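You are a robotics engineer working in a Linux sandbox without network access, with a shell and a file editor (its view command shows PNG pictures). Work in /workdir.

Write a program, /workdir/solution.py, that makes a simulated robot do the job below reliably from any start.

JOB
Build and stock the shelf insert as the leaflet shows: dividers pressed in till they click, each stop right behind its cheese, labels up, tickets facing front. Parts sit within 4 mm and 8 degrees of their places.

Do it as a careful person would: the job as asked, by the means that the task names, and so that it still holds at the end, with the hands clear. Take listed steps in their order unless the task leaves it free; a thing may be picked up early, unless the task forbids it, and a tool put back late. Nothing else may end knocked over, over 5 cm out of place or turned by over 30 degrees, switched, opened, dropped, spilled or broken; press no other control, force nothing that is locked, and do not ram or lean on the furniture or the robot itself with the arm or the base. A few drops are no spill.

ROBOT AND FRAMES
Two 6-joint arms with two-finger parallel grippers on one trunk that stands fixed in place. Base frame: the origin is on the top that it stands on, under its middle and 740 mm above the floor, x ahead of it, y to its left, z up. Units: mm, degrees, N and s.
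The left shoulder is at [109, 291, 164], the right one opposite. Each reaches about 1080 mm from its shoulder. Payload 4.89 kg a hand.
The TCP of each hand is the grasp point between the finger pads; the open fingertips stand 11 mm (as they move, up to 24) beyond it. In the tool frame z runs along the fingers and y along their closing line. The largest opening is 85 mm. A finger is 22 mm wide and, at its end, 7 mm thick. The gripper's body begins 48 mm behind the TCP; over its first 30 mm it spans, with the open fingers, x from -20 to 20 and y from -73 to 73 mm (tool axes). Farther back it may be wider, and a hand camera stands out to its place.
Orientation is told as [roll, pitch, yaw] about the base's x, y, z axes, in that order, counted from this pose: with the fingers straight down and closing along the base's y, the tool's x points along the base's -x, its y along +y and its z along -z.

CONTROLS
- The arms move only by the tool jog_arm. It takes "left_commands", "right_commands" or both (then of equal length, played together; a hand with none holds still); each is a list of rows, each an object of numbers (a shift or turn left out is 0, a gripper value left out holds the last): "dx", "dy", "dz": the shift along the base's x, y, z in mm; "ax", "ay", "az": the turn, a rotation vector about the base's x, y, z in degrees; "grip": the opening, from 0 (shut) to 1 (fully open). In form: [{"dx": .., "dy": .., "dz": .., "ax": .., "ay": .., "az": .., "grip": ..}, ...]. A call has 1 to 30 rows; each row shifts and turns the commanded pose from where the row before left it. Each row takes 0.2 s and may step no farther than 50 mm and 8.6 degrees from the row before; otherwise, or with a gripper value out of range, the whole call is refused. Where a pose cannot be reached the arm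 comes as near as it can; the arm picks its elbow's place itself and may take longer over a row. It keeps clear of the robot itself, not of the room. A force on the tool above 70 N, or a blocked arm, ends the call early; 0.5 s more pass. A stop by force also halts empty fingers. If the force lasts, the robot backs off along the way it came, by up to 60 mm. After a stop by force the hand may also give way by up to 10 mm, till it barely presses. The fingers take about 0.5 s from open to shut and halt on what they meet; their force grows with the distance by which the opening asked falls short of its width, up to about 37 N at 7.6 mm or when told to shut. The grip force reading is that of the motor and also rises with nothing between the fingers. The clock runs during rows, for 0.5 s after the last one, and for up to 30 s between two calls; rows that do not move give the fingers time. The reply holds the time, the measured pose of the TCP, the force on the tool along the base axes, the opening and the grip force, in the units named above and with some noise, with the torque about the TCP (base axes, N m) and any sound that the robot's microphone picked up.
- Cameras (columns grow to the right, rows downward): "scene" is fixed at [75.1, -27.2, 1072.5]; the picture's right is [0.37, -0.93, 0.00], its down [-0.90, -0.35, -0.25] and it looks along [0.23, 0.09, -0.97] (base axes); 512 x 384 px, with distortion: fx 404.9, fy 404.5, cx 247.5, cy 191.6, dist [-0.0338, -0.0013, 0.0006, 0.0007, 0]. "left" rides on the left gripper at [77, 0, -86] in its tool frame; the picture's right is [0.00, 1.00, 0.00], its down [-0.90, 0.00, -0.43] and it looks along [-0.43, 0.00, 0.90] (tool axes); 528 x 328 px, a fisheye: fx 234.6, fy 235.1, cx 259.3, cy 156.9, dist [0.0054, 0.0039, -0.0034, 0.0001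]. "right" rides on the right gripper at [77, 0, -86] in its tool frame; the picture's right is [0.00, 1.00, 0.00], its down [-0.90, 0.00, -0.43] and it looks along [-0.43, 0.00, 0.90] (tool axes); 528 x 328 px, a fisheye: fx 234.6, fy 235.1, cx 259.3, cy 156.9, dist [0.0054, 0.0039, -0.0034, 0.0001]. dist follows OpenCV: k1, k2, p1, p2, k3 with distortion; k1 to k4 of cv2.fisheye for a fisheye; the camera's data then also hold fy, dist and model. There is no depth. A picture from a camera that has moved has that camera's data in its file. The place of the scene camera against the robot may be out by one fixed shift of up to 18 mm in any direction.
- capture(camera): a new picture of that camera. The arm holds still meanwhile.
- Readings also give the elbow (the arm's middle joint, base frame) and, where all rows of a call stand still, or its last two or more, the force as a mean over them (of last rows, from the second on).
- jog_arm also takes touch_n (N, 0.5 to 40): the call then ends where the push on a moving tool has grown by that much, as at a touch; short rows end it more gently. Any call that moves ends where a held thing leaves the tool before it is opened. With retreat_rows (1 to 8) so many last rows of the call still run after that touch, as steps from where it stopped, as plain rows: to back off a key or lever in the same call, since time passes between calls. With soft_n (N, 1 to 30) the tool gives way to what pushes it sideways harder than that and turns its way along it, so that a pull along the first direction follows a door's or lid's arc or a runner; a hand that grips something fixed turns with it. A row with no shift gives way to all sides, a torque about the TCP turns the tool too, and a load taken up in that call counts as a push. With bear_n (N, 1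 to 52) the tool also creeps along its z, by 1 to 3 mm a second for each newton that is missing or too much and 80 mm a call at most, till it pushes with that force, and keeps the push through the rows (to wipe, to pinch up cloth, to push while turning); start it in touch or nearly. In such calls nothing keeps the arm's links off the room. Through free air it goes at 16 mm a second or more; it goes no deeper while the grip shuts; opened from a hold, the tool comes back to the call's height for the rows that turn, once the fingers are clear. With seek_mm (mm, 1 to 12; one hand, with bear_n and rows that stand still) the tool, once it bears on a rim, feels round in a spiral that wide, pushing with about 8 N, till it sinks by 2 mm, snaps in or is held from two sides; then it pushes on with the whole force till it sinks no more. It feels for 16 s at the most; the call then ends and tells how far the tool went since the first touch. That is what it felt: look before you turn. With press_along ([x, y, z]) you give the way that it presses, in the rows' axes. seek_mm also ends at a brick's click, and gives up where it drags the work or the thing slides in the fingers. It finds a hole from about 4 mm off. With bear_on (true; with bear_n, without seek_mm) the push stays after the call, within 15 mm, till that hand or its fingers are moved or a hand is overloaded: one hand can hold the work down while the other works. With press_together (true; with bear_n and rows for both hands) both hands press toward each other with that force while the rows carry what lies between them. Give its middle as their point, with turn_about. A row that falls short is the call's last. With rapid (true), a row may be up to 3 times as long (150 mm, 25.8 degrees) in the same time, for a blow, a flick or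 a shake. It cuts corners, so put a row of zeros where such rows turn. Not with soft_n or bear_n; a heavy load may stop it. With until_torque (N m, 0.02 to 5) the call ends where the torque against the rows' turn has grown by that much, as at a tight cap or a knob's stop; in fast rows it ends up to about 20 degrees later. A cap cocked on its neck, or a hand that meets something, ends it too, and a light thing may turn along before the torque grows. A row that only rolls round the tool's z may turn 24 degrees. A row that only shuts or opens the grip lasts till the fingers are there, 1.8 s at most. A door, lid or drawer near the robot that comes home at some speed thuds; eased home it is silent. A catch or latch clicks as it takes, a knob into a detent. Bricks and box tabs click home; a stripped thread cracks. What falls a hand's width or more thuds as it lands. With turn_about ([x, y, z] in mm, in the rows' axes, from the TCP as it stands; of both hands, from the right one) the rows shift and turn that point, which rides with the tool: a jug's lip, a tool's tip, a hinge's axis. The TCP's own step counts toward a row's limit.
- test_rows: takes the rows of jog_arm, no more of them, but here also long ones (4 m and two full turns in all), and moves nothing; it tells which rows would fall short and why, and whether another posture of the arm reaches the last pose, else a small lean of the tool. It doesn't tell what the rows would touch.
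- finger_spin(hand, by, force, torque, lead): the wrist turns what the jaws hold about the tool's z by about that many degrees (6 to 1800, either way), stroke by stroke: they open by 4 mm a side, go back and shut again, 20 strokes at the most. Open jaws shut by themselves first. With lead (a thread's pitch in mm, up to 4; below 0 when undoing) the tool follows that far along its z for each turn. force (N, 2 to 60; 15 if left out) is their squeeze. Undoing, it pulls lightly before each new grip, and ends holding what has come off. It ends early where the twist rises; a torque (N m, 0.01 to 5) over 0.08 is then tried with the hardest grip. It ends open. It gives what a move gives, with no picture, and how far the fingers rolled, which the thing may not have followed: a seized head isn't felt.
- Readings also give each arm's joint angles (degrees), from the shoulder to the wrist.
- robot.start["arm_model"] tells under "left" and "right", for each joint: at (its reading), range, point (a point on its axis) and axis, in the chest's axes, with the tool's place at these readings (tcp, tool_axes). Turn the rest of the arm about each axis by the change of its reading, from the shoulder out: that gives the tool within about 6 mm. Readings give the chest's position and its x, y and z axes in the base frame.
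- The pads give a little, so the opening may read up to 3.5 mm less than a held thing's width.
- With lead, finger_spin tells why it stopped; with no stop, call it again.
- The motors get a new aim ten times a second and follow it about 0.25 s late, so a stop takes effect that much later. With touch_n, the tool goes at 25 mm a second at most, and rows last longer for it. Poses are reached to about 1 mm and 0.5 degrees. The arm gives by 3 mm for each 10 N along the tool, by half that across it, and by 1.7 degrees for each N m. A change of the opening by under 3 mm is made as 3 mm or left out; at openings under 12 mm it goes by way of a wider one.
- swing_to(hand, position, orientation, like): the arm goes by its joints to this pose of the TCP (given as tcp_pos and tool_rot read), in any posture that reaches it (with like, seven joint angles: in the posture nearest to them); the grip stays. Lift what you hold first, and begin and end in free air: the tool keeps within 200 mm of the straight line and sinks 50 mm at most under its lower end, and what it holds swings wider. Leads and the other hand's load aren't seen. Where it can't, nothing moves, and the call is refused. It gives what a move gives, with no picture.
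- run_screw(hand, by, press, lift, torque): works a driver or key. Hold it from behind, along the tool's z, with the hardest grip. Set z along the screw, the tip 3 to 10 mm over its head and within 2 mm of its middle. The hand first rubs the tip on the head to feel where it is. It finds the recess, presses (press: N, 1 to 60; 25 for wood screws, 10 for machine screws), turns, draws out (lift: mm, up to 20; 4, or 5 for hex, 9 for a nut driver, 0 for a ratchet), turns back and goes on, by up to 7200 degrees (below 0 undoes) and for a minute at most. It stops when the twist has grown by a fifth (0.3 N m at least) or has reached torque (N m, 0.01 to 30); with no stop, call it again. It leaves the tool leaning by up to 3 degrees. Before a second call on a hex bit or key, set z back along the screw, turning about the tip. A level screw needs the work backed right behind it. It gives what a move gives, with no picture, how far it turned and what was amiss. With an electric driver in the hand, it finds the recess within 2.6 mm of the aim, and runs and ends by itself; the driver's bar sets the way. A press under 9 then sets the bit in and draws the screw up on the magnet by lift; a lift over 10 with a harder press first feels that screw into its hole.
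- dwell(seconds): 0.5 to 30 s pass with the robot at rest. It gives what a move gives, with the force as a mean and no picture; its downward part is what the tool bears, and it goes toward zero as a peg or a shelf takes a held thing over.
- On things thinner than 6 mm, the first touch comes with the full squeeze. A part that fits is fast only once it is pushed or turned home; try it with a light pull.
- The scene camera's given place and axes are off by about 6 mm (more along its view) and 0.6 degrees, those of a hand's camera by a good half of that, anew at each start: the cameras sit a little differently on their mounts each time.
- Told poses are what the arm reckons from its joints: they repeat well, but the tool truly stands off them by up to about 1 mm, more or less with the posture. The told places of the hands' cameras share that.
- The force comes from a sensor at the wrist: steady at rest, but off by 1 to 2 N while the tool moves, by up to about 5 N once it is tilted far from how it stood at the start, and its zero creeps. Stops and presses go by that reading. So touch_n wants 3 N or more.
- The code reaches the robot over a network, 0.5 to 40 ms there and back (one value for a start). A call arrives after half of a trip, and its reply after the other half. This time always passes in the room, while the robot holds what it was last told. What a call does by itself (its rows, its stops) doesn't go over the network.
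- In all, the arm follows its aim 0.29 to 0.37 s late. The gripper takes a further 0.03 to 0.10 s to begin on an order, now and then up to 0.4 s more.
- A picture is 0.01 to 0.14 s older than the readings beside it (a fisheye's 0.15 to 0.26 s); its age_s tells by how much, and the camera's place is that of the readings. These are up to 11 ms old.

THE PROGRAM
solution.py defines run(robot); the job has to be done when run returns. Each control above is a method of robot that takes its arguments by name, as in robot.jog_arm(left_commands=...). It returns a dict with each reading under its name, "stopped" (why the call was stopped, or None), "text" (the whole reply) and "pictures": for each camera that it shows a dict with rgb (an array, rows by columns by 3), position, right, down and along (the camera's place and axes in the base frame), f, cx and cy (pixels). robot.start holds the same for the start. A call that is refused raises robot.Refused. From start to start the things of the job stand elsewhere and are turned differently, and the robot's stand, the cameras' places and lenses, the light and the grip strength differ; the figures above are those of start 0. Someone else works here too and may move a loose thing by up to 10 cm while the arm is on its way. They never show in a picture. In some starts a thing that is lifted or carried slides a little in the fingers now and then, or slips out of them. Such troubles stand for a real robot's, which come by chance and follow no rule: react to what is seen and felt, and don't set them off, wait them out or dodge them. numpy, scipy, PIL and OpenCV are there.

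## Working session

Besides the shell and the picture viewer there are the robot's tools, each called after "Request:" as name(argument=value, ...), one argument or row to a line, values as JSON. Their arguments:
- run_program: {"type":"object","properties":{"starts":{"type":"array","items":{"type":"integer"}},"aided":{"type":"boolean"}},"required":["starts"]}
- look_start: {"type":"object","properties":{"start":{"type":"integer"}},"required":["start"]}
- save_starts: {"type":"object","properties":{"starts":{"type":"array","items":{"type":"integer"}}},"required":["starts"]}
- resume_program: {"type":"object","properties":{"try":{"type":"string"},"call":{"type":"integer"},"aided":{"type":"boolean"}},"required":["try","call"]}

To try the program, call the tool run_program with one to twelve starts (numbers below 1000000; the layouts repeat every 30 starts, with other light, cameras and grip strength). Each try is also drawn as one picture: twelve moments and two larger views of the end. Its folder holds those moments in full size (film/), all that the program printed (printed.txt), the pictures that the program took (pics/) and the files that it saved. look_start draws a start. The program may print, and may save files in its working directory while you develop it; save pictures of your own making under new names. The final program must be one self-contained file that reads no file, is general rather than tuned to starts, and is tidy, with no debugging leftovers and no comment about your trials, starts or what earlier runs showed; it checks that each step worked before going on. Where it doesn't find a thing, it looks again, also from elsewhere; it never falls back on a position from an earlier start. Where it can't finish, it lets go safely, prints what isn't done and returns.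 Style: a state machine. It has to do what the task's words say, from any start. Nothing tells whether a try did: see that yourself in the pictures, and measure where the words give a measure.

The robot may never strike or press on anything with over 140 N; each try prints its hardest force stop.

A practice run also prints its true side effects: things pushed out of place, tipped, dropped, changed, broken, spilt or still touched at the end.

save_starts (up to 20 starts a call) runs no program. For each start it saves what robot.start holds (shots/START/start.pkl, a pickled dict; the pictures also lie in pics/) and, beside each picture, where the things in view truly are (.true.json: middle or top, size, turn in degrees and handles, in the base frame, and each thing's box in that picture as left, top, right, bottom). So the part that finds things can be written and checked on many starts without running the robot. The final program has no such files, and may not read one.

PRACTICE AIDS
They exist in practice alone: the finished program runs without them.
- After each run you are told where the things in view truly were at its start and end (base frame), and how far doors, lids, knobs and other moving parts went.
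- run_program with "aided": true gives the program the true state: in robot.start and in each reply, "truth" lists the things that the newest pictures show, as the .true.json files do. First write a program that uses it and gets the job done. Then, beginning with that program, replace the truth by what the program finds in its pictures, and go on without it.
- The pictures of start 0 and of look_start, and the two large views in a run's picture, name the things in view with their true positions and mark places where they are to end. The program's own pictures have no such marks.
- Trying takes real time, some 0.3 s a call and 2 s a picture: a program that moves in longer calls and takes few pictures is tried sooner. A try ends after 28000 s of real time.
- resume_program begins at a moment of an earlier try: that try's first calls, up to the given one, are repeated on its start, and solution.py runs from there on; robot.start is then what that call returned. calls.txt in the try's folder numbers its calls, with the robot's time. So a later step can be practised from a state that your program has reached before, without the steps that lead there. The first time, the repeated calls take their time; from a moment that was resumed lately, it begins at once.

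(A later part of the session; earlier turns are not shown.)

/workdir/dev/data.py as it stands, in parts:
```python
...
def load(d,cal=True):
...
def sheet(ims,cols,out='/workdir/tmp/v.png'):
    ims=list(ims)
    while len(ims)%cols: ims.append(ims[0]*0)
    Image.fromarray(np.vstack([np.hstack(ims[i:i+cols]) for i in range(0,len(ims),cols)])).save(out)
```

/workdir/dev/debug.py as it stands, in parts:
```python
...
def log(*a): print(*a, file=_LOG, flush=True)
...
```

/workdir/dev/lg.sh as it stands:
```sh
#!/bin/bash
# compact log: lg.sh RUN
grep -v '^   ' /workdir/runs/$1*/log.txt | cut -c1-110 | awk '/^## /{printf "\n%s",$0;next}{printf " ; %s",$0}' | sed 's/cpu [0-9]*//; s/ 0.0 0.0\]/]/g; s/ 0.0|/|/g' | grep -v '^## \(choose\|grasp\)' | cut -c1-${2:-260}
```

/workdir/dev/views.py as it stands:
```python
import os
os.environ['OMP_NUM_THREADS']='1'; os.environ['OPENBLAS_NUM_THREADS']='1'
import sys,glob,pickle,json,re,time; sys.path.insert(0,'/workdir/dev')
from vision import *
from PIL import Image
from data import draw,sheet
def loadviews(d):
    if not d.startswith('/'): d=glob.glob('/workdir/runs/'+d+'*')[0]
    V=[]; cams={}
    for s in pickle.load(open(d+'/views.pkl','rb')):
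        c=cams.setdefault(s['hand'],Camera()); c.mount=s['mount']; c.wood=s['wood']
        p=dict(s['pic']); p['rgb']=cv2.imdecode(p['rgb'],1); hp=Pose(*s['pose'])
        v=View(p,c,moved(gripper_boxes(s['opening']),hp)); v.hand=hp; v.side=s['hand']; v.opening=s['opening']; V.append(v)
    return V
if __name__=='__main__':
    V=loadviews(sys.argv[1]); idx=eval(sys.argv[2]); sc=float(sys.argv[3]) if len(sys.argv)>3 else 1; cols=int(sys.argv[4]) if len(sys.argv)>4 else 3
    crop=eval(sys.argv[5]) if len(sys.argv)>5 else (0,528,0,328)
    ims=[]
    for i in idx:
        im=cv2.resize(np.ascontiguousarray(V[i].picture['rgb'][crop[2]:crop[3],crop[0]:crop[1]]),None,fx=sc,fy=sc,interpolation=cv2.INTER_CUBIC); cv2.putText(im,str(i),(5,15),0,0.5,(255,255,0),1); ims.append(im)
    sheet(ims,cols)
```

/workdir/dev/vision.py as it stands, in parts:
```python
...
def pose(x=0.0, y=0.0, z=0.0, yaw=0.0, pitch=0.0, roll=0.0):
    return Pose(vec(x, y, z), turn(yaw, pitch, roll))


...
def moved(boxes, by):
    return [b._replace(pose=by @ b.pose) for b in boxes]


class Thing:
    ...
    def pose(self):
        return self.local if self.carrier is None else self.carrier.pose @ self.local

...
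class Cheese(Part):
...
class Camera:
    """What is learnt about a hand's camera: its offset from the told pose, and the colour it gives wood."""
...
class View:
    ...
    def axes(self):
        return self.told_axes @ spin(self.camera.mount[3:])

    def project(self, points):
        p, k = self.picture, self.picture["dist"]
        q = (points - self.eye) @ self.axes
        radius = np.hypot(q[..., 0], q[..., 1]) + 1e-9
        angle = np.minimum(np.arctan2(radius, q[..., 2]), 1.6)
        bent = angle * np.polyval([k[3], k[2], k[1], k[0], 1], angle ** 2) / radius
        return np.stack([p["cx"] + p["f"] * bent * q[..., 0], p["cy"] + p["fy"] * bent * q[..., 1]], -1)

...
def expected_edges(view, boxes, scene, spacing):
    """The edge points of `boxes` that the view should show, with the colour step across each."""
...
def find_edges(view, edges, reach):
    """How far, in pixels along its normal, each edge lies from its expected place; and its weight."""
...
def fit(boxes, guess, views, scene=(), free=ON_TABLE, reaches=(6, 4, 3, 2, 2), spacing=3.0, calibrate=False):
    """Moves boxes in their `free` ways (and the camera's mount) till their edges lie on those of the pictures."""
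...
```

Request:
run_program(
  starts=[0,1,2,3,4,5,6,7],
)

```text
start 0: the program ran to its end; ended at 453 s after 285 calls; force stops 0; side effects: lane pesto is still touched; picture: runs/012_start0/film.png
truly, at the start (base frame, mm): lane stop middle [410.0, 297.0, 40.0], turned -73.0 degrees; colby ticket middle [380.0, 217.0, 27.0], turned -73.0 degrees; colby block middle [259.0, -302.0, 30.0], turned 56.0 degrees; lane stop middle [429.0, 232.0, 40.0], turned -73.0 degrees; havarti ticket middle [399.0, 151.0, 27.0], turned -73.0 degrees; havarti block middle [456.0, -190.0, 30.0], turned 78.0 degrees; lane stop middle [449.0, 166.0, 40.0], turned -73.0 degrees; pesto jack ticket middle [360.0, 282.0, 27.0], turned -73.0 degrees; lane divider middle [209.0, 219.0, 29.0], turned -76.0 degrees; lane divider middle [218.0, 182.0, 29.0], turned -76.0 degrees; lane divider middle [227.0, 145.0, 29.0], turned -76.0 degrees; lane divider middle [236.0, 108.0, 29.0], turned -76.0 degrees; shelf insert leaflet middle [632.0, -154.0, 133.0], turned -91.0 degrees; tag rack middle [404.0, 224.0, 9.0], turned -73.0 degrees; divider rack middle [223.0, 164.0, 8.0], turned -76.0 degrees
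truly, at the end (base frame, mm): lane stop middle [324.0, -27.0, 41.0], turned -90.0 degrees; colby ticket middle [221.0, -28.0, 28.0], turned -90.0 degrees; colby block middle [259.0, -302.0, 30.0], turned 56.0 degrees; lane stop middle [348.0, -91.0, 41.0], turned -90.0 degrees; havarti ticket middle [220.0, -91.0, 28.0], turned -90.0 degrees; havarti block middle [456.0, -190.0, 30.0], turned 78.0 degrees; lane stop middle [298.0, -155.0, 41.0], turned -90.0 degrees; pesto jack ticket middle [220.0, -156.0, 28.0], turned -90.0 degrees; pesto jack block middle [267.0, -419.0, 267.0], turned -134.0 degrees; lane divider middle [305.0, 5.0, 30.0], turned -90.0 degrees; lane divider middle [306.0, -59.0, 30.0], turned -90.0 degrees; lane divider middle [306.0, -123.0, 30.0], turned -90.0 degrees; lane divider middle [306.0, -187.0, 30.0], turned -90.0 degrees; shelf deck middle [295.0, -91.0, 13.0], turned -90.0 degrees
Stopped: the pesto cannot be brought to its place
Not done: pesto, havarti, colby

start 1: the program ran to its end; ended at 506 s after 331 calls; force stops 0; side effects: none; picture: runs/012_start1/film.png
truly, at the start (base frame, mm): lane stop middle [429.0, 206.0, 40.0], turned -92.0 degrees; colby ticket middle [375.0, 139.0, 27.0], turned -92.0 degrees; colby block middle [435.0, -138.0, 30.0], turned 173.0 degrees; lane stop middle [427.0, 138.0, 40.0], turned -92.0 degrees; havarti ticket middle [373.0, 71.0, 27.0], turned -92.0 degrees; havarti block middle [291.0, -488.0, 30.0], turned -44.0 degrees; lane stop middle [425.0, 70.0, 40.0], turned -92.0 degrees; pesto jack ticket middle [377.0, 207.0, 27.0], turned -92.0 degrees; pesto jack block middle [338.0, -341.0, 30.0], turned -88.0 degrees; lane divider middle [165.0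, 173.0, 29.0], turned -56.0 degrees; lane divider middle [186.0, 141.0, 29.0], turned -56.0 degrees; lane divider middle [208.0, 110.0, 29.0], turned -56.0 degrees; lane divider middle [229.0, 79.0, 29.0], turned -56.0 degrees; shelf insert leaflet middle [588.0, -238.0, 133.0], turned -89.0 degrees; tag rack middle [401.0, 139.0, 9.0], turned -92.0 degrees; shelf deck middle [294.0, -140.0, 13.0], turned -90.0 degrees
truly, at the end (base frame, mm): lane stop middle [323.0, -78.0, 41.0], turned -90.0 degrees; colby ticket middle [221.0, -79.0, 28.0], turned -90.0 degrees; colby block middle [281.0, -80.0, 52.0], turned 179.0 degrees; lane stop middle [349.0, -143.0, 41.0], turned -90.0 degrees; havarti ticket middle [221.0, -143.0, 28.0], turned -90.0 degrees; havarti block middle [295.0, -144.0, 48.0], turned 1.0 degrees; lane stop middle [299.0, -207.0, 41.0], turned -90.0 degrees; pesto jack ticket middle [221.0, -207.0, 28.0], turned -90.0 degrees; pesto jack block middle [271.0, -207.0, 48.0], turned 180.0 degrees; lane divider middle [305.0, -46.0, 30.0], turned -90.0 degrees; lane divider middle [305.0, -110.0, 30.0], turned -90.0 degrees; lane divider middle [306.0, -174.0, 30.0], turned -90.0 degrees; lane divider middle [306.0, -238.0, 30.0], turned -90.0 degrees; shelf deck middle [294.0, -142.0, 13.0], turned -90.0 degrees; shelf insert leaflet middle [588.0, -238.0, 133.0], turned -89.0 degrees; divider rack middle [196.0, 127.0, 8.0], turned -56.0 degrees
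The shelf insert is built and stocked.

start 2: the program ran to its end; ended at 511 s after 329 calls; force stops 0; side effects: none; picture: runs/012_start2/film.png
truly, at the start (base frame, mm): lane stop middle [475.0, 230.0, 40.0], turned -86.0 degrees; colby ticket middle [428.0, 158.0, 27.0], turned -86.0 degrees; colby block middle [154.0, -265.0, 30.0], turned -106.0 degrees; lane stop middle [480.0, 162.0, 40.0], turned -86.0 degrees; havarti ticket middle [434.0, 90.0, 27.0], turned -86.0 degrees; havarti block middle [422.0, -420.0, 30.0], turned 45.0 degrees; lane stop middle [485.0, 94.0, 40.0], turned -86.0 degrees; pesto jack ticket middle [423.0, 226.0, 27.0], turned -86.0 degrees; pesto jack block middle [256.0, -552.0, 30.0], turned -110.0 degrees; lane divider middle [180.0, 149.0, 29.0], turned -70.0 degrees; lane divider middle [193.0, 113.0, 29.0], turned -70.0 degrees; lane divider middle [205.0, 77.0, 29.0], turned -70.0 degrees; lane divider middle [218.0, 41.0, 29.0], turned -70.0 degrees; shelf insert leaflet middle [667.0, -176.0, 133.0], turned -87.0 degrees; shelf deck middle [344.0, -140.0, 13.0], turned -90.0 degrees; tag rack middle [454.0, 160.0, 9.0], turned -86.0 degrees
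truly, at the end (base frame, mm): lane stop middle [373.0, -76.0, 41.0], turned -90.0 degrees; colby ticket middle [270.0, -77.0, 28.0], turned -90.0 degrees; colby block middle [330.0, -76.0, 48.0], turned 180.0 degrees; lane stop middle [398.0, -140.0, 41.0], turned -90.0 degrees; havarti ticket middle [270.0, -141.0, 28.0], turned -90.0 degrees; havarti block middle [345.0, -141.0, 48.0], turned 0.0 degrees; lane stop middle [348.0, -205.0, 41.0], turned -90.0 degrees; pesto jack ticket middle [270.0, -204.0, 28.0], turned -90.0 degrees; pesto jack block middle [318.0, -207.0, 48.0], turned 178.0 degrees; lane divider middle [355.0, -44.0, 30.0], turned -90.0 degrees; lane divider middle [355.0, -108.0, 30.0], turned -90.0 degrees; lane divider middle [355.0, -172.0, 30.0], turned -90.0 degrees; lane divider middle [355.0, -236.0, 30.0], turned -90.0 degrees; shelf deck middle [344.0, -140.0, 13.0], turned -90.0 degrees; shelf insert leaflet middle [667.0, -176.0, 133.0], turned -87.0 degrees; divider rack middle [199.0, 94.0, 8.0], turned -71.0 degrees
The shelf insert is built and stocked.

start 3: the program ran to its end; ended at 502 s after 324 calls; force stops 0; side effects: none; picture: runs/012_start3/film.png
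truly, at the start (base frame, mm): lane stop middle [452.0, 168.0, 40.0], turned -89.0 degrees; colby ticket middle [401.0, 100.0, 27.0], turned -89.0 degrees; colby block middle [310.0, -494.0, 30.0], turned -151.0 degrees; lane stop middle [453.0, 100.0, 40.0], turned -89.0 degrees; havarti ticket middle [402.0, 32.0, 27.0], turned -89.0 degrees; havarti block middle [507.0, -134.0, 30.0], turned 114.0 degrees; lane stop middle [454.0, 32.0, 40.0], turned -89.0 degrees; pesto jack ticket middle [400.0, 168.0, 27.0], turned -89.0 degrees; pesto jack block middle [497.0, -325.0, 30.0], turned -48.0 degrees; lane divider middle [266.0, 180.0, 29.0], turned -96.0 degrees; lane divider middle [262.0, 142.0, 29.0], turned -96.0 degrees; lane divider middle [258.0, 104.0, 29.0], turned -96.0 degrees; lane divider middle [254.0, 66.0, 29.0], turned -96.0 degrees; shelf insert leaflet middle [673.0, -187.0, 133.0], turned -90.0 degrees; tag rack middle [427.0, 100.0, 9.0], turned -89.0 degrees; shelf deck middle [344.0, -140.0, 13.0], turned -90.0 degrees
truly, at the end (base frame, mm): lane stop middle [373.0, -78.0, 41.0], turned -90.0 degrees; colby ticket middle [269.0, -79.0, 28.0], turned -90.0 degrees; colby block middle [330.0, -80.0, 48.0], turned 179.0 degrees; lane stop middle [397.0, -143.0, 41.0], turned -90.0 degrees; havarti ticket middle [270.0, -142.0, 28.0], turned -90.0 degrees; havarti block middle [344.0, -145.0, 48.0], turned 1.0 degrees; lane stop middle [347.0, -206.0, 41.0], turned -90.0 degrees; pesto jack ticket middle [269.0, -206.0, 28.0], turned -90.0 degrees; pesto jack block middle [317.0, -207.0, 48.0], turned 180.0 degrees; lane divider middle [354.0, -46.0, 31.0], turned -90.0 degrees; lane divider middle [354.0, -110.0, 30.0], turned -90.0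 degrees; lane divider middle [355.0, -174.0, 30.0], turned -90.0 degrees; lane divider middle [355.0, -238.0, 30.0], turned -90.0 degrees; shelf deck middle [344.0, -142.0, 13.0], turned -90.0 degrees; tag rack middle [426.0, 100.0, 9.0], turned -89.0 degrees; shelf insert leaflet middle [673.0, -187.0, 133.0], turned -90.0 degrees
The shelf insert is built and stocked.

start 4: the program ran to its end; ended at 540 s after 334 calls; force stops 0; side effects: none; picture: runs/012_start4/film.png
truly, at the start (base frame, mm): lane stop middle [528.0, 150.0, 40.0], turned -120.0 degrees; colby ticket middle [449.0, 117.0, 27.0], turned -120.0 degrees; colby block middle [193.0, -280.0, 30.0], turned 178.0 degrees; lane stop middle [494.0, 91.0, 40.0], turned -120.0 degrees; havarti ticket middle [415.0, 58.0, 27.0], turned -120.0 degrees; havarti block middle [516.0, -98.0, 30.0], turned -78.0 degrees; lane stop middle [460.0, 32.0, 40.0], turned -120.0 degrees; pesto jack ticket middle [483.0, 176.0, 27.0], turned -120.0 degrees; pesto jack block middle [483.0, -312.0, 30.0], turned -33.0 degrees; lane divider middle [257.0, 187.0, 29.0], turned -81.0 degrees; lane divider middle [263.0, 149.0, 29.0], turned -81.0 degrees; lane divider middle [269.0, 112.0, 29.0], turned -81.0 degrees; lane divider middle [275.0, 74.0, 29.0], turned -81.0 degrees; shelf insert leaflet middle [674.0, -210.0, 133.0], turned -90.0 degrees; shelf deck middle [344.0, -140.0, 13.0], turned -90.0 degrees; tag rack middle [471.0, 104.0, 9.0], turned -120.0 degrees
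truly, at the end (base frame, mm): lane stop middle [373.0, -77.0, 41.0], turned -90.0 degrees; colby ticket middle [270.0, -78.0, 28.0], turned -90.0 degrees; colby block middle [331.0, -78.0, 52.0], turned 178.0 degrees; lane stop middle [398.0, -141.0, 41.0], turned -90.0 degrees; havarti ticket middle [270.0, -141.0, 28.0], turned -90.0 degrees; havarti block middle [345.0, -142.0, 48.0], turned -179.0 degrees; lane stop middle [348.0, -205.0, 41.0], turned -90.0 degrees; pesto jack ticket middle [271.0, -206.0, 28.0], turned -90.0 degrees; pesto jack block middle [318.0, -205.0, 48.0], turned 179.0 degrees; lane divider middle [355.0, -45.0, 30.0], turned -90.0 degrees; lane divider middle [355.0, -109.0, 30.0], turned -90.0 degrees; lane divider middle [355.0, -173.0, 30.0], turned -90.0 degrees; lane divider middle [355.0, -237.0, 30.0], turned -90.0 degrees; shelf deck middle [344.0, -141.0, 13.0], turned -90.0 degrees; shelf insert leaflet middle [674.0, -210.0, 133.0], turned -90.0 degrees; tag rack middle [468.0, 106.0, 9.0], turned -120.0 degrees
The shelf insert is built and stocked.

start 5: the program ran to its end; ended at 523 s after 366 calls; force stops 0; side effects: none; picture: runs/012_start5/film.png
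truly, at the start (base frame, mm): lane stop middle [487.0, 262.0, 40.0], turned -79.0 degrees; colby ticket middle [448.0, 185.0, 27.0], turned -79.0 degrees; colby block middle [74.0, -191.0, 30.0], turned 99.0 degrees; lane stop middle [499.0, 195.0, 40.0], turned -79.0 degrees; havarti ticket middle [461.0, 119.0, 27.0], turned -79.0 degrees; havarti block middle [486.0, -8.0, 30.0], turned -92.0 degrees; lane stop middle [512.0, 128.0, 40.0], turned -79.0 degrees; pesto jack ticket middle [435.0, 252.0, 27.0], turned -79.0 degrees; pesto jack block middle [429.0, -260.0, 30.0], turned 174.0 degrees; lane divider middle [274.0, 241.0, 29.0], turned -65.0 degrees; lane divider middle [290.0, 207.0, 29.0], turned -65.0 degrees; lane divider middle [306.0, 173.0, 29.0], turned -65.0 degrees; lane divider middle [322.0, 138.0, 29.0], turned -65.0 degrees; shelf insert leaflet middle [671.0, -90.0, 133.0], turned -89.0 degrees; shelf deck middle [344.0, -90.0, 13.0], turned -90.0 degrees; tag rack middle [474.0, 190.0, 9.0], turned -79.0 degrees
truly, at the end (base frame, mm): lane stop middle [373.0, -28.0, 41.0], turned -90.0 degrees; colby ticket middle [270.0, -28.0, 28.0], turned -90.0 degrees; colby block middle [331.0, -27.0, 48.0], turned 0.0 degrees; lane stop middle [398.0, -92.0, 41.0], turned -90.0 degrees; havarti ticket middle [270.0, -92.0, 28.0], turned -90.0 degrees; havarti block middle [346.0, -95.0, 48.0], turned 180.0 degrees; lane stop middle [348.0, -155.0, 41.0], turned -90.0 degrees; pesto jack ticket middle [271.0, -156.0, 28.0], turned -90.0 degrees; pesto jack block middle [319.0, -156.0, 48.0], turned -179.0 degrees; lane divider middle [355.0, 4.0, 30.0], turned -90.0 degrees; lane divider middle [355.0, -60.0, 30.0], turned -90.0 degrees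; lane divider middle [355.0, -124.0, 30.0], turned -90.0 degrees; lane divider middle [355.0, -188.0, 30.0], turned -90.0 degrees; shelf deck middle [344.0, -92.0, 13.0], turned -90.0 degrees; shelf insert leaflet middle [671.0, -90.0, 133.0], turned -89.0 degrees; divider rack middle [298.0, 190.0, 8.0], turned -65.0 degrees
LOST colby [74.3 -191.0 165.4|-80.0 -0.2 0.0]
The shelf insert is built and stocked.

start 6: the program ran to its end; ended at 638 s after 376 calls; force stops 0; side effects: none; picture: runs/012_start6/film.png
truly, at the start (base frame, mm): lane stop middle [588.0, 197.0, 40.0], turned -106.0 degrees; colby ticket middle [519.0, 146.0, 27.0], turned -106.0 degrees; colby block middle [264.0, -341.0, 30.0], turned 158.0 degrees; lane stop middle [569.0, 131.0, 40.0], turned -106.0 degrees; havarti ticket middle [500.0, 80.0, 27.0], turned -106.0 degrees; havarti block middle [410.0, -471.0, 30.0], turned 2.0 degrees; lane stop middle [550.0, 66.0, 40.0], turned -106.0 degrees; pesto jack ticket middle [538.0, 211.0, 27.0], turned -106.0 degrees; pesto jack block middle [266.0, -440.0, 30.0], turned -86.0 degrees; lane divider middle [296.0, 175.0, 29.0], turned -117.0 degrees; lane divider middle [279.0, 141.0, 29.0], turned -117.0 degrees; lane divider middle [261.0, 107.0, 29.0], turned -117.0 degrees; lane divider middle [244.0, 74.0, 29.0], turned -117.0 degrees; shelf insert leaflet middle [642.0, -239.0, 133.0], turned -95.0 degrees; shelf deck middle [344.0, -140.0, 13.0], turned -90.0 degrees; tag rack middle [544.0, 139.0, 9.0], turned -106.0 degrees
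truly, at the end (base frame, mm): lane stop middle [373.0, -78.0, 41.0], turned -90.0 degrees; colby ticket middle [270.0, -78.0, 28.0], turned -90.0 degrees; colby block middle [264.0, -341.0, 30.0], turned 158.0 degrees; lane stop middle [398.0, -141.0, 41.0], turned -90.0 degrees; havarti ticket middle [271.0, -141.0, 28.0], turned -90.0 degrees; havarti block middle [410.0, -471.0, 30.0], turned 2.0 degrees; lane stop middle [348.0, -206.0, 41.0], turned -90.0 degrees; pesto jack ticket middle [270.0, -206.0, 28.0], turned -90.0 degrees; pesto jack block middle [338.0, -347.0, 30.0], turned 94.0 degrees; lane divider middle [355.0, -45.0, 30.0], turned -90.0 degrees; lane divider middle [355.0, -109.0, 30.0], turned -90.0 degrees; lane divider middle [355.0, -173.0, 30.0], turned -90.0 degrees; lane divider middle [355.0, -237.0, 30.0], turned -90.0 degrees; shelf deck middle [344.0, -141.0, 13.0], turned -90.0 degrees; shelf insert leaflet middle [642.0, -239.0, 133.0], turned -95.0 degrees
Stopped: the pesto could not be put in
Not done: pesto, havarti, colby

start 7: the program ran to its end; ended at 500 s after 323 calls; force stops 0; side effects: none; picture: runs/012_start7/film.png
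truly, at the start (base frame, mm): lane stop middle [547.0, 209.0, 40.0], turned -92.0 degrees; colby ticket middle [493.0, 143.0, 27.0], turned -92.0 degrees; colby block middle [292.0, -392.0, 30.0], turned 61.0 degrees; lane stop middle [545.0, 141.0, 40.0], turned -92.0 degrees; havarti ticket middle [491.0, 75.0, 27.0], turned -92.0 degrees; havarti block middle [411.0, -301.0, 30.0], turned 14.0 degrees; lane stop middle [543.0, 73.0, 40.0], turned -92.0 degrees; pesto jack ticket middle [495.0, 211.0, 27.0], turned -92.0 degrees; pesto jack block middle [419.0, -417.0, 30.0], turned -133.0 degrees; lane divider middle [284.0, 177.0, 29.0], turned -110.0 degrees; lane divider middle [271.0, 141.0, 29.0], turned -110.0 degrees; lane divider middle [257.0, 105.0, 29.0], turned -110.0 degrees; lane divider middle [244.0, 70.0, 29.0], turned -110.0 degrees; shelf insert leaflet middle [656.0, -274.0, 133.0], turned -98.0 degrees; shelf deck middle [344.0, -140.0, 13.0], turned -90.0 degrees; tag rack middle [519.0, 142.0, 9.0], turned -92.0 degrees
truly, at the end (base frame, mm): lane stop middle [373.0, -79.0, 41.0], turned -90.0 degrees; colby ticket middle [271.0, -79.0, 28.0], turned -90.0 degrees; colby block middle [330.0, -80.0, 52.0], turned -1.0 degrees; lane stop middle [398.0, -143.0, 41.0], turned -90.0 degrees; havarti ticket middle [270.0, -143.0, 28.0], turned -90.0 degrees; havarti block middle [344.0, -143.0, 48.0], turned 0.0 degrees; lane stop middle [348.0, -206.0, 41.0], turned -90.0 degrees; pesto jack ticket middle [270.0, -207.0, 28.0], turned -90.0 degrees; pesto jack block middle [319.0, -207.0, 48.0], turned -180.0 degrees; lane divider middle [355.0, -46.0, 30.0], turned -90.0 degrees; lane divider middle [355.0, -110.0, 30.0], turned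 -90.0 degrees; lane divider middle [355.0, -174.0, 30.0], turned -90.0 degrees; lane divider middle [355.0, -238.0, 30.0], turned -90.0 degrees; shelf deck middle [344.0, -142.0, 13.0], turned -90.0 degrees; shelf insert leaflet middle [656.0, -274.0, 133.0], turned -98.0 degrees; divider rack middle [264.0, 123.0, 8.0], turned -110.0 degrees
The shelf insert is built and stocked.
```

```bash
cd /workdir && for s in 1 2 3 4 5 7; do echo "== $s"; dev/lg.sh 012_start$s 200 | grep -A30 'approach pesto  ' | grep 'carry\|set_down\|check' | sed 's/refit deck[^;]*;//' | tr '\n' ' ' | sed 's/## carry/\n/g; s/## set_down [a-z]*//g; s/## check [a-z]*//g'; echo; done; dev/lg.sh 012_start6 200 | grep -A8 -m1 'approach pesto  '; grep -A12 'plan pesto right' runs/012_start0/log.txt | tail -9 | cut -c1-330; grep -A9 '## carry pesto cpu' runs/012_start0/log.txt | cut -c1-330
```

```text
== 1

 pesto  ;  hold [-0.1 0.9 -0.7|0.1 1.2 0.0] 0.88 278   ; at [-0.4 -0.1 39.0|0.2 -0.2 -0.0] ; at [0.2 0.8 -0.2|0.2 -0.2 -0.0]   ;  check pesto [0.4 0.5|0.9] 0.76 328 
 havarti  ;  hold [-1.0 0.1 -0.2|-0.1 -0.5 0.0] 0.7 404   ; at [-0.6 -0.2 40.1|-0.2 0.1 0.2] ; at [-0.3 -0.4 5.5|-0.2 0.1 0.1]   ;  check havarti [0.4 -0.2|-0.7] 0.72 436 
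 colby  ;  hold [2.3 0.6 -2.3|0.7 0.2 0.0] 0.82 348   ; at [-0.2 -0.1 39.7|0.1 0.0 -0.2] ; at [-0.3 -0.4 5.6|0.1 0.0 -0.2]   ;  check colby [4.7 -0.6|-1.2] 0.61 388 
== 2

 pesto  ;  hold [0.3 0.2 -1.2|-0.3 0.8 -0.0] 0.93 278   ; at [-0.2 -0.6 39.6|-0.0 0.0 0.2] ; at [-0.0 -0.4 -0.9|-0.0 0.0 0.2]   ;  check pesto [-0.7 -0.6|0.6] 0.72 328 
 havarti  ;  hold [0.0 -0.9 0.1|-0.1 -0.9 -0.0] 0.71 403   ; at [-0.1 0.2 40.0|-0.2 -0.0 0.2] ; at [0.4 0.3 0.8|-0.2 -0.0 0.2]   ;  check havarti [0.9 0.1|0.5] 0.89 445 
 colby  ;  hold [1.7 -0.5 -3.9|0.4 -0.0 0.0] 0.88 349   ; at [-0.2 0.6 39.7|0.2 -0.0 0.1] ; at [0.1 0.1 2.6|0.2 -0.0 0.1]   ;  check colby [-2.0 -0.1|-0.8] 0.71 388 
== 3

 pesto  ;  hold [0.5 0.9 -0.9|0.2 1.1 0.0] 0.95 279   ; at [-1.4 1.1 39.2|-0.2 0.2 0.3] ; at [-0.9 0.9 -0.1|-0.2 0.2 0.3]   ;  check pesto [-0.9 0.1|-0.3] 0.69 328 
 havarti  ;  hold [-2.1 0.3 0.3|-0.4 1.7 -0.0] 0.82 402   ; at [-0.1 0.2 40.2|0.2 0.2 -0.2] ; at [-0.1 -0.1 5.5|0.2 0.3 -0.2]   ;  check havarti [0.8 -0.1|0.1] 0.77 446 
 colby  ;  hold [1.2 0.5 -2.2|0.7 0.2 0.0] 0.86 347   ; at [0.5 0.5 39.9|-0.2 -0.4 -0.0] ; at [0.4 0.2 3.1|-0.2 -0.3 -0.0]   ;  check colby [-1.5 -0.1|-2.5] 0.68 387 
== 4

 pesto  ;  hold [-0.2 0.7 -1.7|-0.0 1.2 -0.0] 0.94 282   ; at [-1.1 0.8 39.9|0.1 0.1 0.1] ; at [-1.3 0.6 -0.9|0.1 0.1 0.1]   ;  check pesto [-1.1 0.6|0.7] 0.73 328 
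 havarti  ;  hold [0.5 0.4 -0.4|-0.3 -0.5 0.0] 0.89 403   ; at [0.0 0.4 39.7|-0.1 -0.1 0.1] ; at [0.2 0.3 4.8|-0.2 -0.1 0.1]   ;  check havarti [0.4 0.4|1.0] 0.98 438 
 colby  ;  hold [2.9 -0.1 -4.5|0.5 -1.2 -0.0] 0.89 350   ; at [0.2 -0.8 40.2|-0.3 -0.2 0.0] ; at [-0.1 -0.6 2.4|-0.3 -0.2 0.0]   ;  check colby [1.0 -0.6|-2.5] 0.57 388 
== 5

 pesto  ;  hold [0.2 0.7 -1.8|-0.6 1.1 -0.0] 0.98 282   ; at [0.2 0.6 40.2|0.2 -0.0 0.0] ; at [0.5 -0.2 -1.8|0.2 -0.0 -0.1]   ;  check pesto [-0.4 -0.3|0.5] 0.8 328 
 havarti  ;  hold [0.6 0.2 -2.2|0.1 -0.3 -0.0] 0.82 407   ; at [0.3 -0.3 40.2|0.2 0.0 -0.1] ; at [0.8 -0.6 3.4|0.2 0.0 -0.1]   ;  check havarti [0.7 -0.4|-0.0] 0.91 434 
 colby  
 colby  ;  hold [1.3 0.1 -4.1|-0.1 0.2 -0.0] 0.74 350   ; at [-0.2 0.3 40.8|-0.0 -0.1 0.0] ; at [0.4 0.1 -1.5|-0.0 -0.1 0.0]   ;  check colby [-1.4 0.1|-0.3] 0.81 388 
== 7

 pesto  ;  hold [0.1 0.2 -1.4|-1.1 1.2 -0.0] 0.91 278   ; at [-0.1 -0.1 38.9|0.4 0.2 0.0] ; at [-0.1 -0.1 -0.7|0.4 0.2 0.0]   ;  check pesto [-0.6 0.1|0.9] 0.72 328 
 havarti  ;  hold [0.4 -0.1 -0.3|0.2 -0.5 -0.0] 0.69 404   ; at [0.2 -0.3 39.7|0.0 0.0 -0.2] ; at [0.5 -0.2 4.9|0.0 0.0 -0.2]   ;  check havarti [0.0 0.4|-0.8] 0.92 444 
 colby  ;  hold [3.2 0.4 -4.0|0.5 -0.6 0.0] 0.78 350   ; at [0.2 -0.7 39.5|0.0 -0.1 -0.1] ; at [0.4 -0.8 3.0|0.0 -0.1 -0.1]   ;  check colby [2.4 -0.4|-0.1] 0.66 388 
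## approach pesto  ; plan pesto left [265.7 -439.5 61.1|94.1] True ; refit pesto [-0.8 0.7|-1.0] 0.63 165 ; refit pesto [-0.5 2.9|-2.7] 0.04 165 ; spot pesto [225.9 -480.1|93.9] 0.73 300
## approach pesto  ; plan pesto right [231.4 -479.7 61.4|-176.1 -15.0 0.0] False ; refit pesto [1.4 -0.5|-1.2] 0.81 163 ; refit pesto [0.1 0.7|-0.1] 0.83 163
## carry pesto  ; at [-0.0 0.7 39.9|0.0 -0.1 0.0] ; at [-0.1 0.5 25.8|0.0 -0.1 -0.1]
## approach pesto  ; plan pesto right [340.1 -344.9 62.1|-177.6] False ; refit pesto [-3.8 -0.0|-1.8] 0.34 163 ; spot pesto [340.1 -356.0|90.0] 0.76 551
## approach pesto  ; plan pesto right [340.1 -356.0 62.1|180.0] False ; refit pesto [1.1 -0.0|1.7] 0.74 163 ; refit pesto [0.3 0.1|0.4] 0.67 163
## carry pesto  ; at [-0.1 0.3 40.0|0.1 0.3 -0.1] ; at [-0.0 0.1 0.1|0.1 0.3 -0.1]
## approach pesto  ; plan pesto right [340.1 -344.9 62.1|-177.5] False ; refit pesto [0.6 -0.4|0.1] 0.74 163 ; refit pesto [0.2 -0.2|0.6] 0.71 163
## carry pesto  ; at [2.0 -0.7 40.2|0.0 -0.1 -0.1] ; at [2.2 -1.0 -0.1|0.0 -0.1 -0.1]
## approach pesto  ; plan pesto right [340.1 -344.9 62.1|-176.8] False ; refit pesto [2.0 -2.0|0.6] 0.69 163 ; refit pesto [0.3 0.2|0.7] 0.68 163
   look 52 r
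refit pesto [0.6 0.3 0.0|0.1 0.0 0.0] 0.83 163
   jog r 3  [218.6 -453.2 89.0|179.7 -30.1 0.1] w 64.5 0.0 F [-1.4, 0.2, -1.6] t 439.4 
   look 53 r
refit pesto [-0.0 -0.2 0.0|-0.4 0.0 0.0] 0.85 163
## grasp pesto cpu 28
   jog r 3  [215.6 -453.2 83.0|179.2 -30.1 0.1] w 64.5 0.1 F [-1.5, 0.1, -2.0] t 440.7 
   jog r 3 {'touch_n': 8} [200.9 -452.9 58.3|179.2 -30.1 0.1] w 64.5 0.1 F [-1.8, -0.2, -1.5] t 442.9 
   jog r 3  [201.1 -452.8 58.5|179.3 -30.1 0.1] w 45.9 29.2 F [-2.0, 0.2, -1.9] t 444.4 
## carry pesto cpu 28
   jog r 5  [262.2 -453.4 163.5|179.5 -30.1 -0.2] w 45.9 29.3 F [-2.1, 0.0, -3.3] t 446.1 
   jog r 26  [316.4 -466.7 163.7|-43.5 -30.2 -0.1] w 45.9 28.8 F [0.9, -0.6, -1.0] t 451.2 right hand out of reach, approached as far as the arm can: row 19 (row 19: the arm would meet the robot's body; short by 2.0 mm and 6.0 degrees)
## stow pesto cpu 29
   jog r 6  [259.3 -411.7 299.9|-43.5 -30.2 -0.1] w 45.9 28.7 F [1.7, -0.9, -1.3] t 453.1 
```

```bash
cd /workdir && for s in 0 1 2 3 4 5 6 7; do echo -n "$s: "; dev/lg.sh 012_start$s 900 | grep '## insert' | awk '{n=gsub(/ at /," at "); printf "%d ", n}'; grep -h '^foot' runs/012_start$s/log.txt | awk '{printf "%s ", $4}' | sed 's/|[^ ]*//g'; echo; done; grep -h 'snap' runs/012_*/log.txt | awk '{print $4,$5}' | sort | uniq -c; dev/lg.sh 012_start3 300 | grep 'insert div'
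```

```text
0: 3 2 3 2 1 1 1 2 2 1 -45.8 -52.6 -50.0 -46.2 
1: 2 3 3 3 1 1 1 1 1 2 -53.4 -52.5 -53.0 -46.1 
2: 2 3 2 2 1 1 1 1 1 1 -45.0 -53.6 
3: 2 2 1 5 1 1 1 1 1 2 -53.7 -47.1 
4: 2 2 1 2 1 1 1 1 2 4 -46.2 -46.2 
5: 2 3 1 2 1 1 2 1 1 1 -52.2 -67.1 
6: 1 2 2 2 1 1 1 2 2 1 -45.8 -45.8 
7: 2 2 2 3 1 1 1 1 1 2 -52.5 -45.7 
     26 {'bear_n': 15}
      5 {'touch_n': 5}
## insert divider  ; at [-0.4 -0.1 1.9|0.2 0.1 -0.1] ; at [-0.4 -0.0 0.8|0.2 0.1 -0.1]
## insert divider  ; at [0.2 0.8 2.1|-0.1] ; at [-0.2 0.9 0.7|-0.1 0.1 0.0]
## insert divider  ; at [-0.0 0.3 0.8|0.0 0.1 -0.0]
## insert divider  ; at [0.6 0.2 11.3|-0.3 -0.1 0.0] ; foot [-0.6 0.5 -53.7|0.0 0.3 0.0] ; at [0.4 -0.1 3.5|0.2 -0.1 -0.0] ; at [0.6 0.1 3.5|0.2 -0.1 0.2] ; at [0.6 0.2 3.4|0.2 -0.1 -0.1] ; at [0.7 0.3 3.4|0.2 -0.1 -0.0]
```

```bash
cd /workdir/dev
cat > t9.py <<'E'
from views import *
import collections
np.set_printoptions(precision=2,suppress=True,linewidth=200)
R=collections.defaultdict(list)
for s in (1,2,3,4,5,7):
    d='012_start%d'%s; V=loadviews(d); L=[l.strip() for l in open(glob.glob('/workdir/runs/'+d)[0]+'/log.txt')]
    cur={}
    for k,l in enumerate(L):
        m=re.match(r'spot (pesto|havarti|colby) \[(\S+) (\S+) \S+\|(\S+)',l)
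        if m: cur[m[1]]=pose(float(m[2]),float(m[3]),0,float(m[4]))
        m=re.match(r'refit (pesto|havarti|colby) \[',l)
        if m:
            v=V[int(L[k-1].split()[1])]; c=Cheese(m[1]); r=fit(c.boxes,cur[m[1]],[v])
            if r.share<.5: continue
            p=r.pose
            if (p.axes[:,0]@(v.eye-p.origin))>0: p=p@pose(yaw=180)   # camera on -x side
            e=expected_edges(v,moved(c.boxes,p),[],1.5); o,w=find_edges(v,e,3); loc=(e.points-p.origin)@p.axes
            for name,ax,val,z in (('lab',0,.365*c.length,60),('lab',1,16.5,60),('top',0,c.length/2-1,60),('top',1,25.5,60),('bot',0,c.length/2-1,0)):
                for sg in (-1,1):
                    sel=(abs(loc[:,ax]-sg*val)<.01)&(abs(loc[:,2]-z)<.1)&(w>.5)
                    if sel.sum()>4:
                        gain=np.sum((v.project(e.points[sel]+sg*p.axes[:,ax])-v.project(e.points[sel]))*e.normals[sel],1)
                        R[m[1],name,ax,sg].append(np.median(o[sel]/gain))
for k in sorted(R): print(k,len(R[k]),'%.2f +- %.2f'%(np.median(R[k]),np.std(R[k])))
E
python3 t9.py
```

```text
('colby', 'bot', 0, -1) 8 0.60 +- 1.08
('colby', 'lab', 0, -1) 10 -0.21 +- 0.90
('colby', 'lab', 0, 1) 10 -0.88 +- 0.98
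('colby', 'lab', 1, -1) 10 -0.33 +- 0.50
('colby', 'lab', 1, 1) 10 -0.52 +- 0.41
('colby', 'top', 0, -1) 10 -0.13 +- 0.15
('colby', 'top', 0, 1) 10 -1.56 +- 0.56
('colby', 'top', 1, -1) 10 -0.43 +- 0.24
('colby', 'top', 1, 1) 10 -0.53 +- 0.47
('havarti', 'lab', 0, -1) 9 -0.38 +- 0.94
('havarti', 'lab', 0, 1) 12 1.06 +- 1.06
('havarti', 'lab', 1, -1) 12 -0.40 +- 0.17
('havarti', 'lab', 1, 1) 12 -0.39 +- 0.11
('havarti', 'top', 0, -1) 11 0.12 +- 0.34
('havarti', 'top', 0, 1) 12 0.39 +- 0.52
('havarti', 'top', 1, -1) 12 0.35 +- 0.12
('havarti', 'top', 1, 1) 12 0.49 +- 0.16
('pesto', 'bot', 0, -1) 12 0.27 +- 0.28
('pesto', 'lab', 0, -1) 12 -0.48 +- 0.20
('pesto', 'lab', 0, 1) 12 -0.49 +- 0.32
('pesto', 'lab', 1, -1) 12 -0.25 +- 0.13
('pesto', 'lab', 1, 1) 12 -0.27 +- 0.07
('pesto', 'top', 0, -1) 12 -0.08 +- 0.13
('pesto', 'top', 0, 1) 12 -0.46 +- 0.34
('pesto', 'top', 1, -1) 12 -0.02 +- 0.14
('pesto', 'top', 1, 1) 12 -0.10 +- 0.22
```

```bash
cd /workdir/dev && cat > t10.py <<'E'
from data import *
S=pickle.load(open('geo.pkl','rb'))
print([(i,s['tag'],s['hand']) for i,s in enumerate(S)])
cams={'left':Camera(),'right':Camera()}
ims=[]
for i,s in enumerate(S):
    if s['hand']=='left' and 0<s.get('right_width',0)<8 or (s['hand']=='left' and 'side' in s['tag']):
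        ims.append(cv2.resize(np.ascontiguousarray(s['pic']['rgb'][0:260,130:390]),None,fx=2,fy=2,interpolation=cv2.INTER_CUBIC))
sheet(ims[:6],3)
E
python3 t10.py
```

```text
[(0, 'deck', 'right'), (1, 'deck', 'right'), (2, 'deck', 'right'), (3, 'deck', 'right'), (4, 'deck', 'right'), (5, 'deck', 'right'), (6, 'deck', 'right'), (7, 'deck', 'right'), (8, 'deck', 'right'), (9, 'deck', 'right'), (10, 'deck', 'right'), (11, 'closed', 'right'), (12, 'div', 'right'), (13, 'div', 'right'), (14, 'div', 'right'), (15, 'div', 'right'), (16, 'div', 'right'), (17, 'div', 'right'), (18, 'div', 'left'), (19, 'stop', 'right'), (20, 'stop', 'right'), (21, 'stop', 'right'), (22, 'stop', 'right'), (23, 'stop', 'right'), (24, 'stop', 'right'), (25, 'stop', 'left'), (26, 'tick', 'right'), (27, 'tick', 'right'), (28, 'tick', 'right'), (29, 'tick', 'right'), (30, 'tick', 'right'), (31, 'tick', 'right'), (32, 'tick', 'left'), (33, 'g1.00', 'left'), (34, 'g1.00', 'right'), (35, 'g0.70', 'left'), (36, 'g0.70', 'right'), (37, 'g0.63', 'left'), (38, 'g0.63', 'right'), (39, 'g0.25', 'left'), (40, 'g0.25', 'right'), (41, 'g0.05', 'left'), (42, 'g0.05', 'right')]
```

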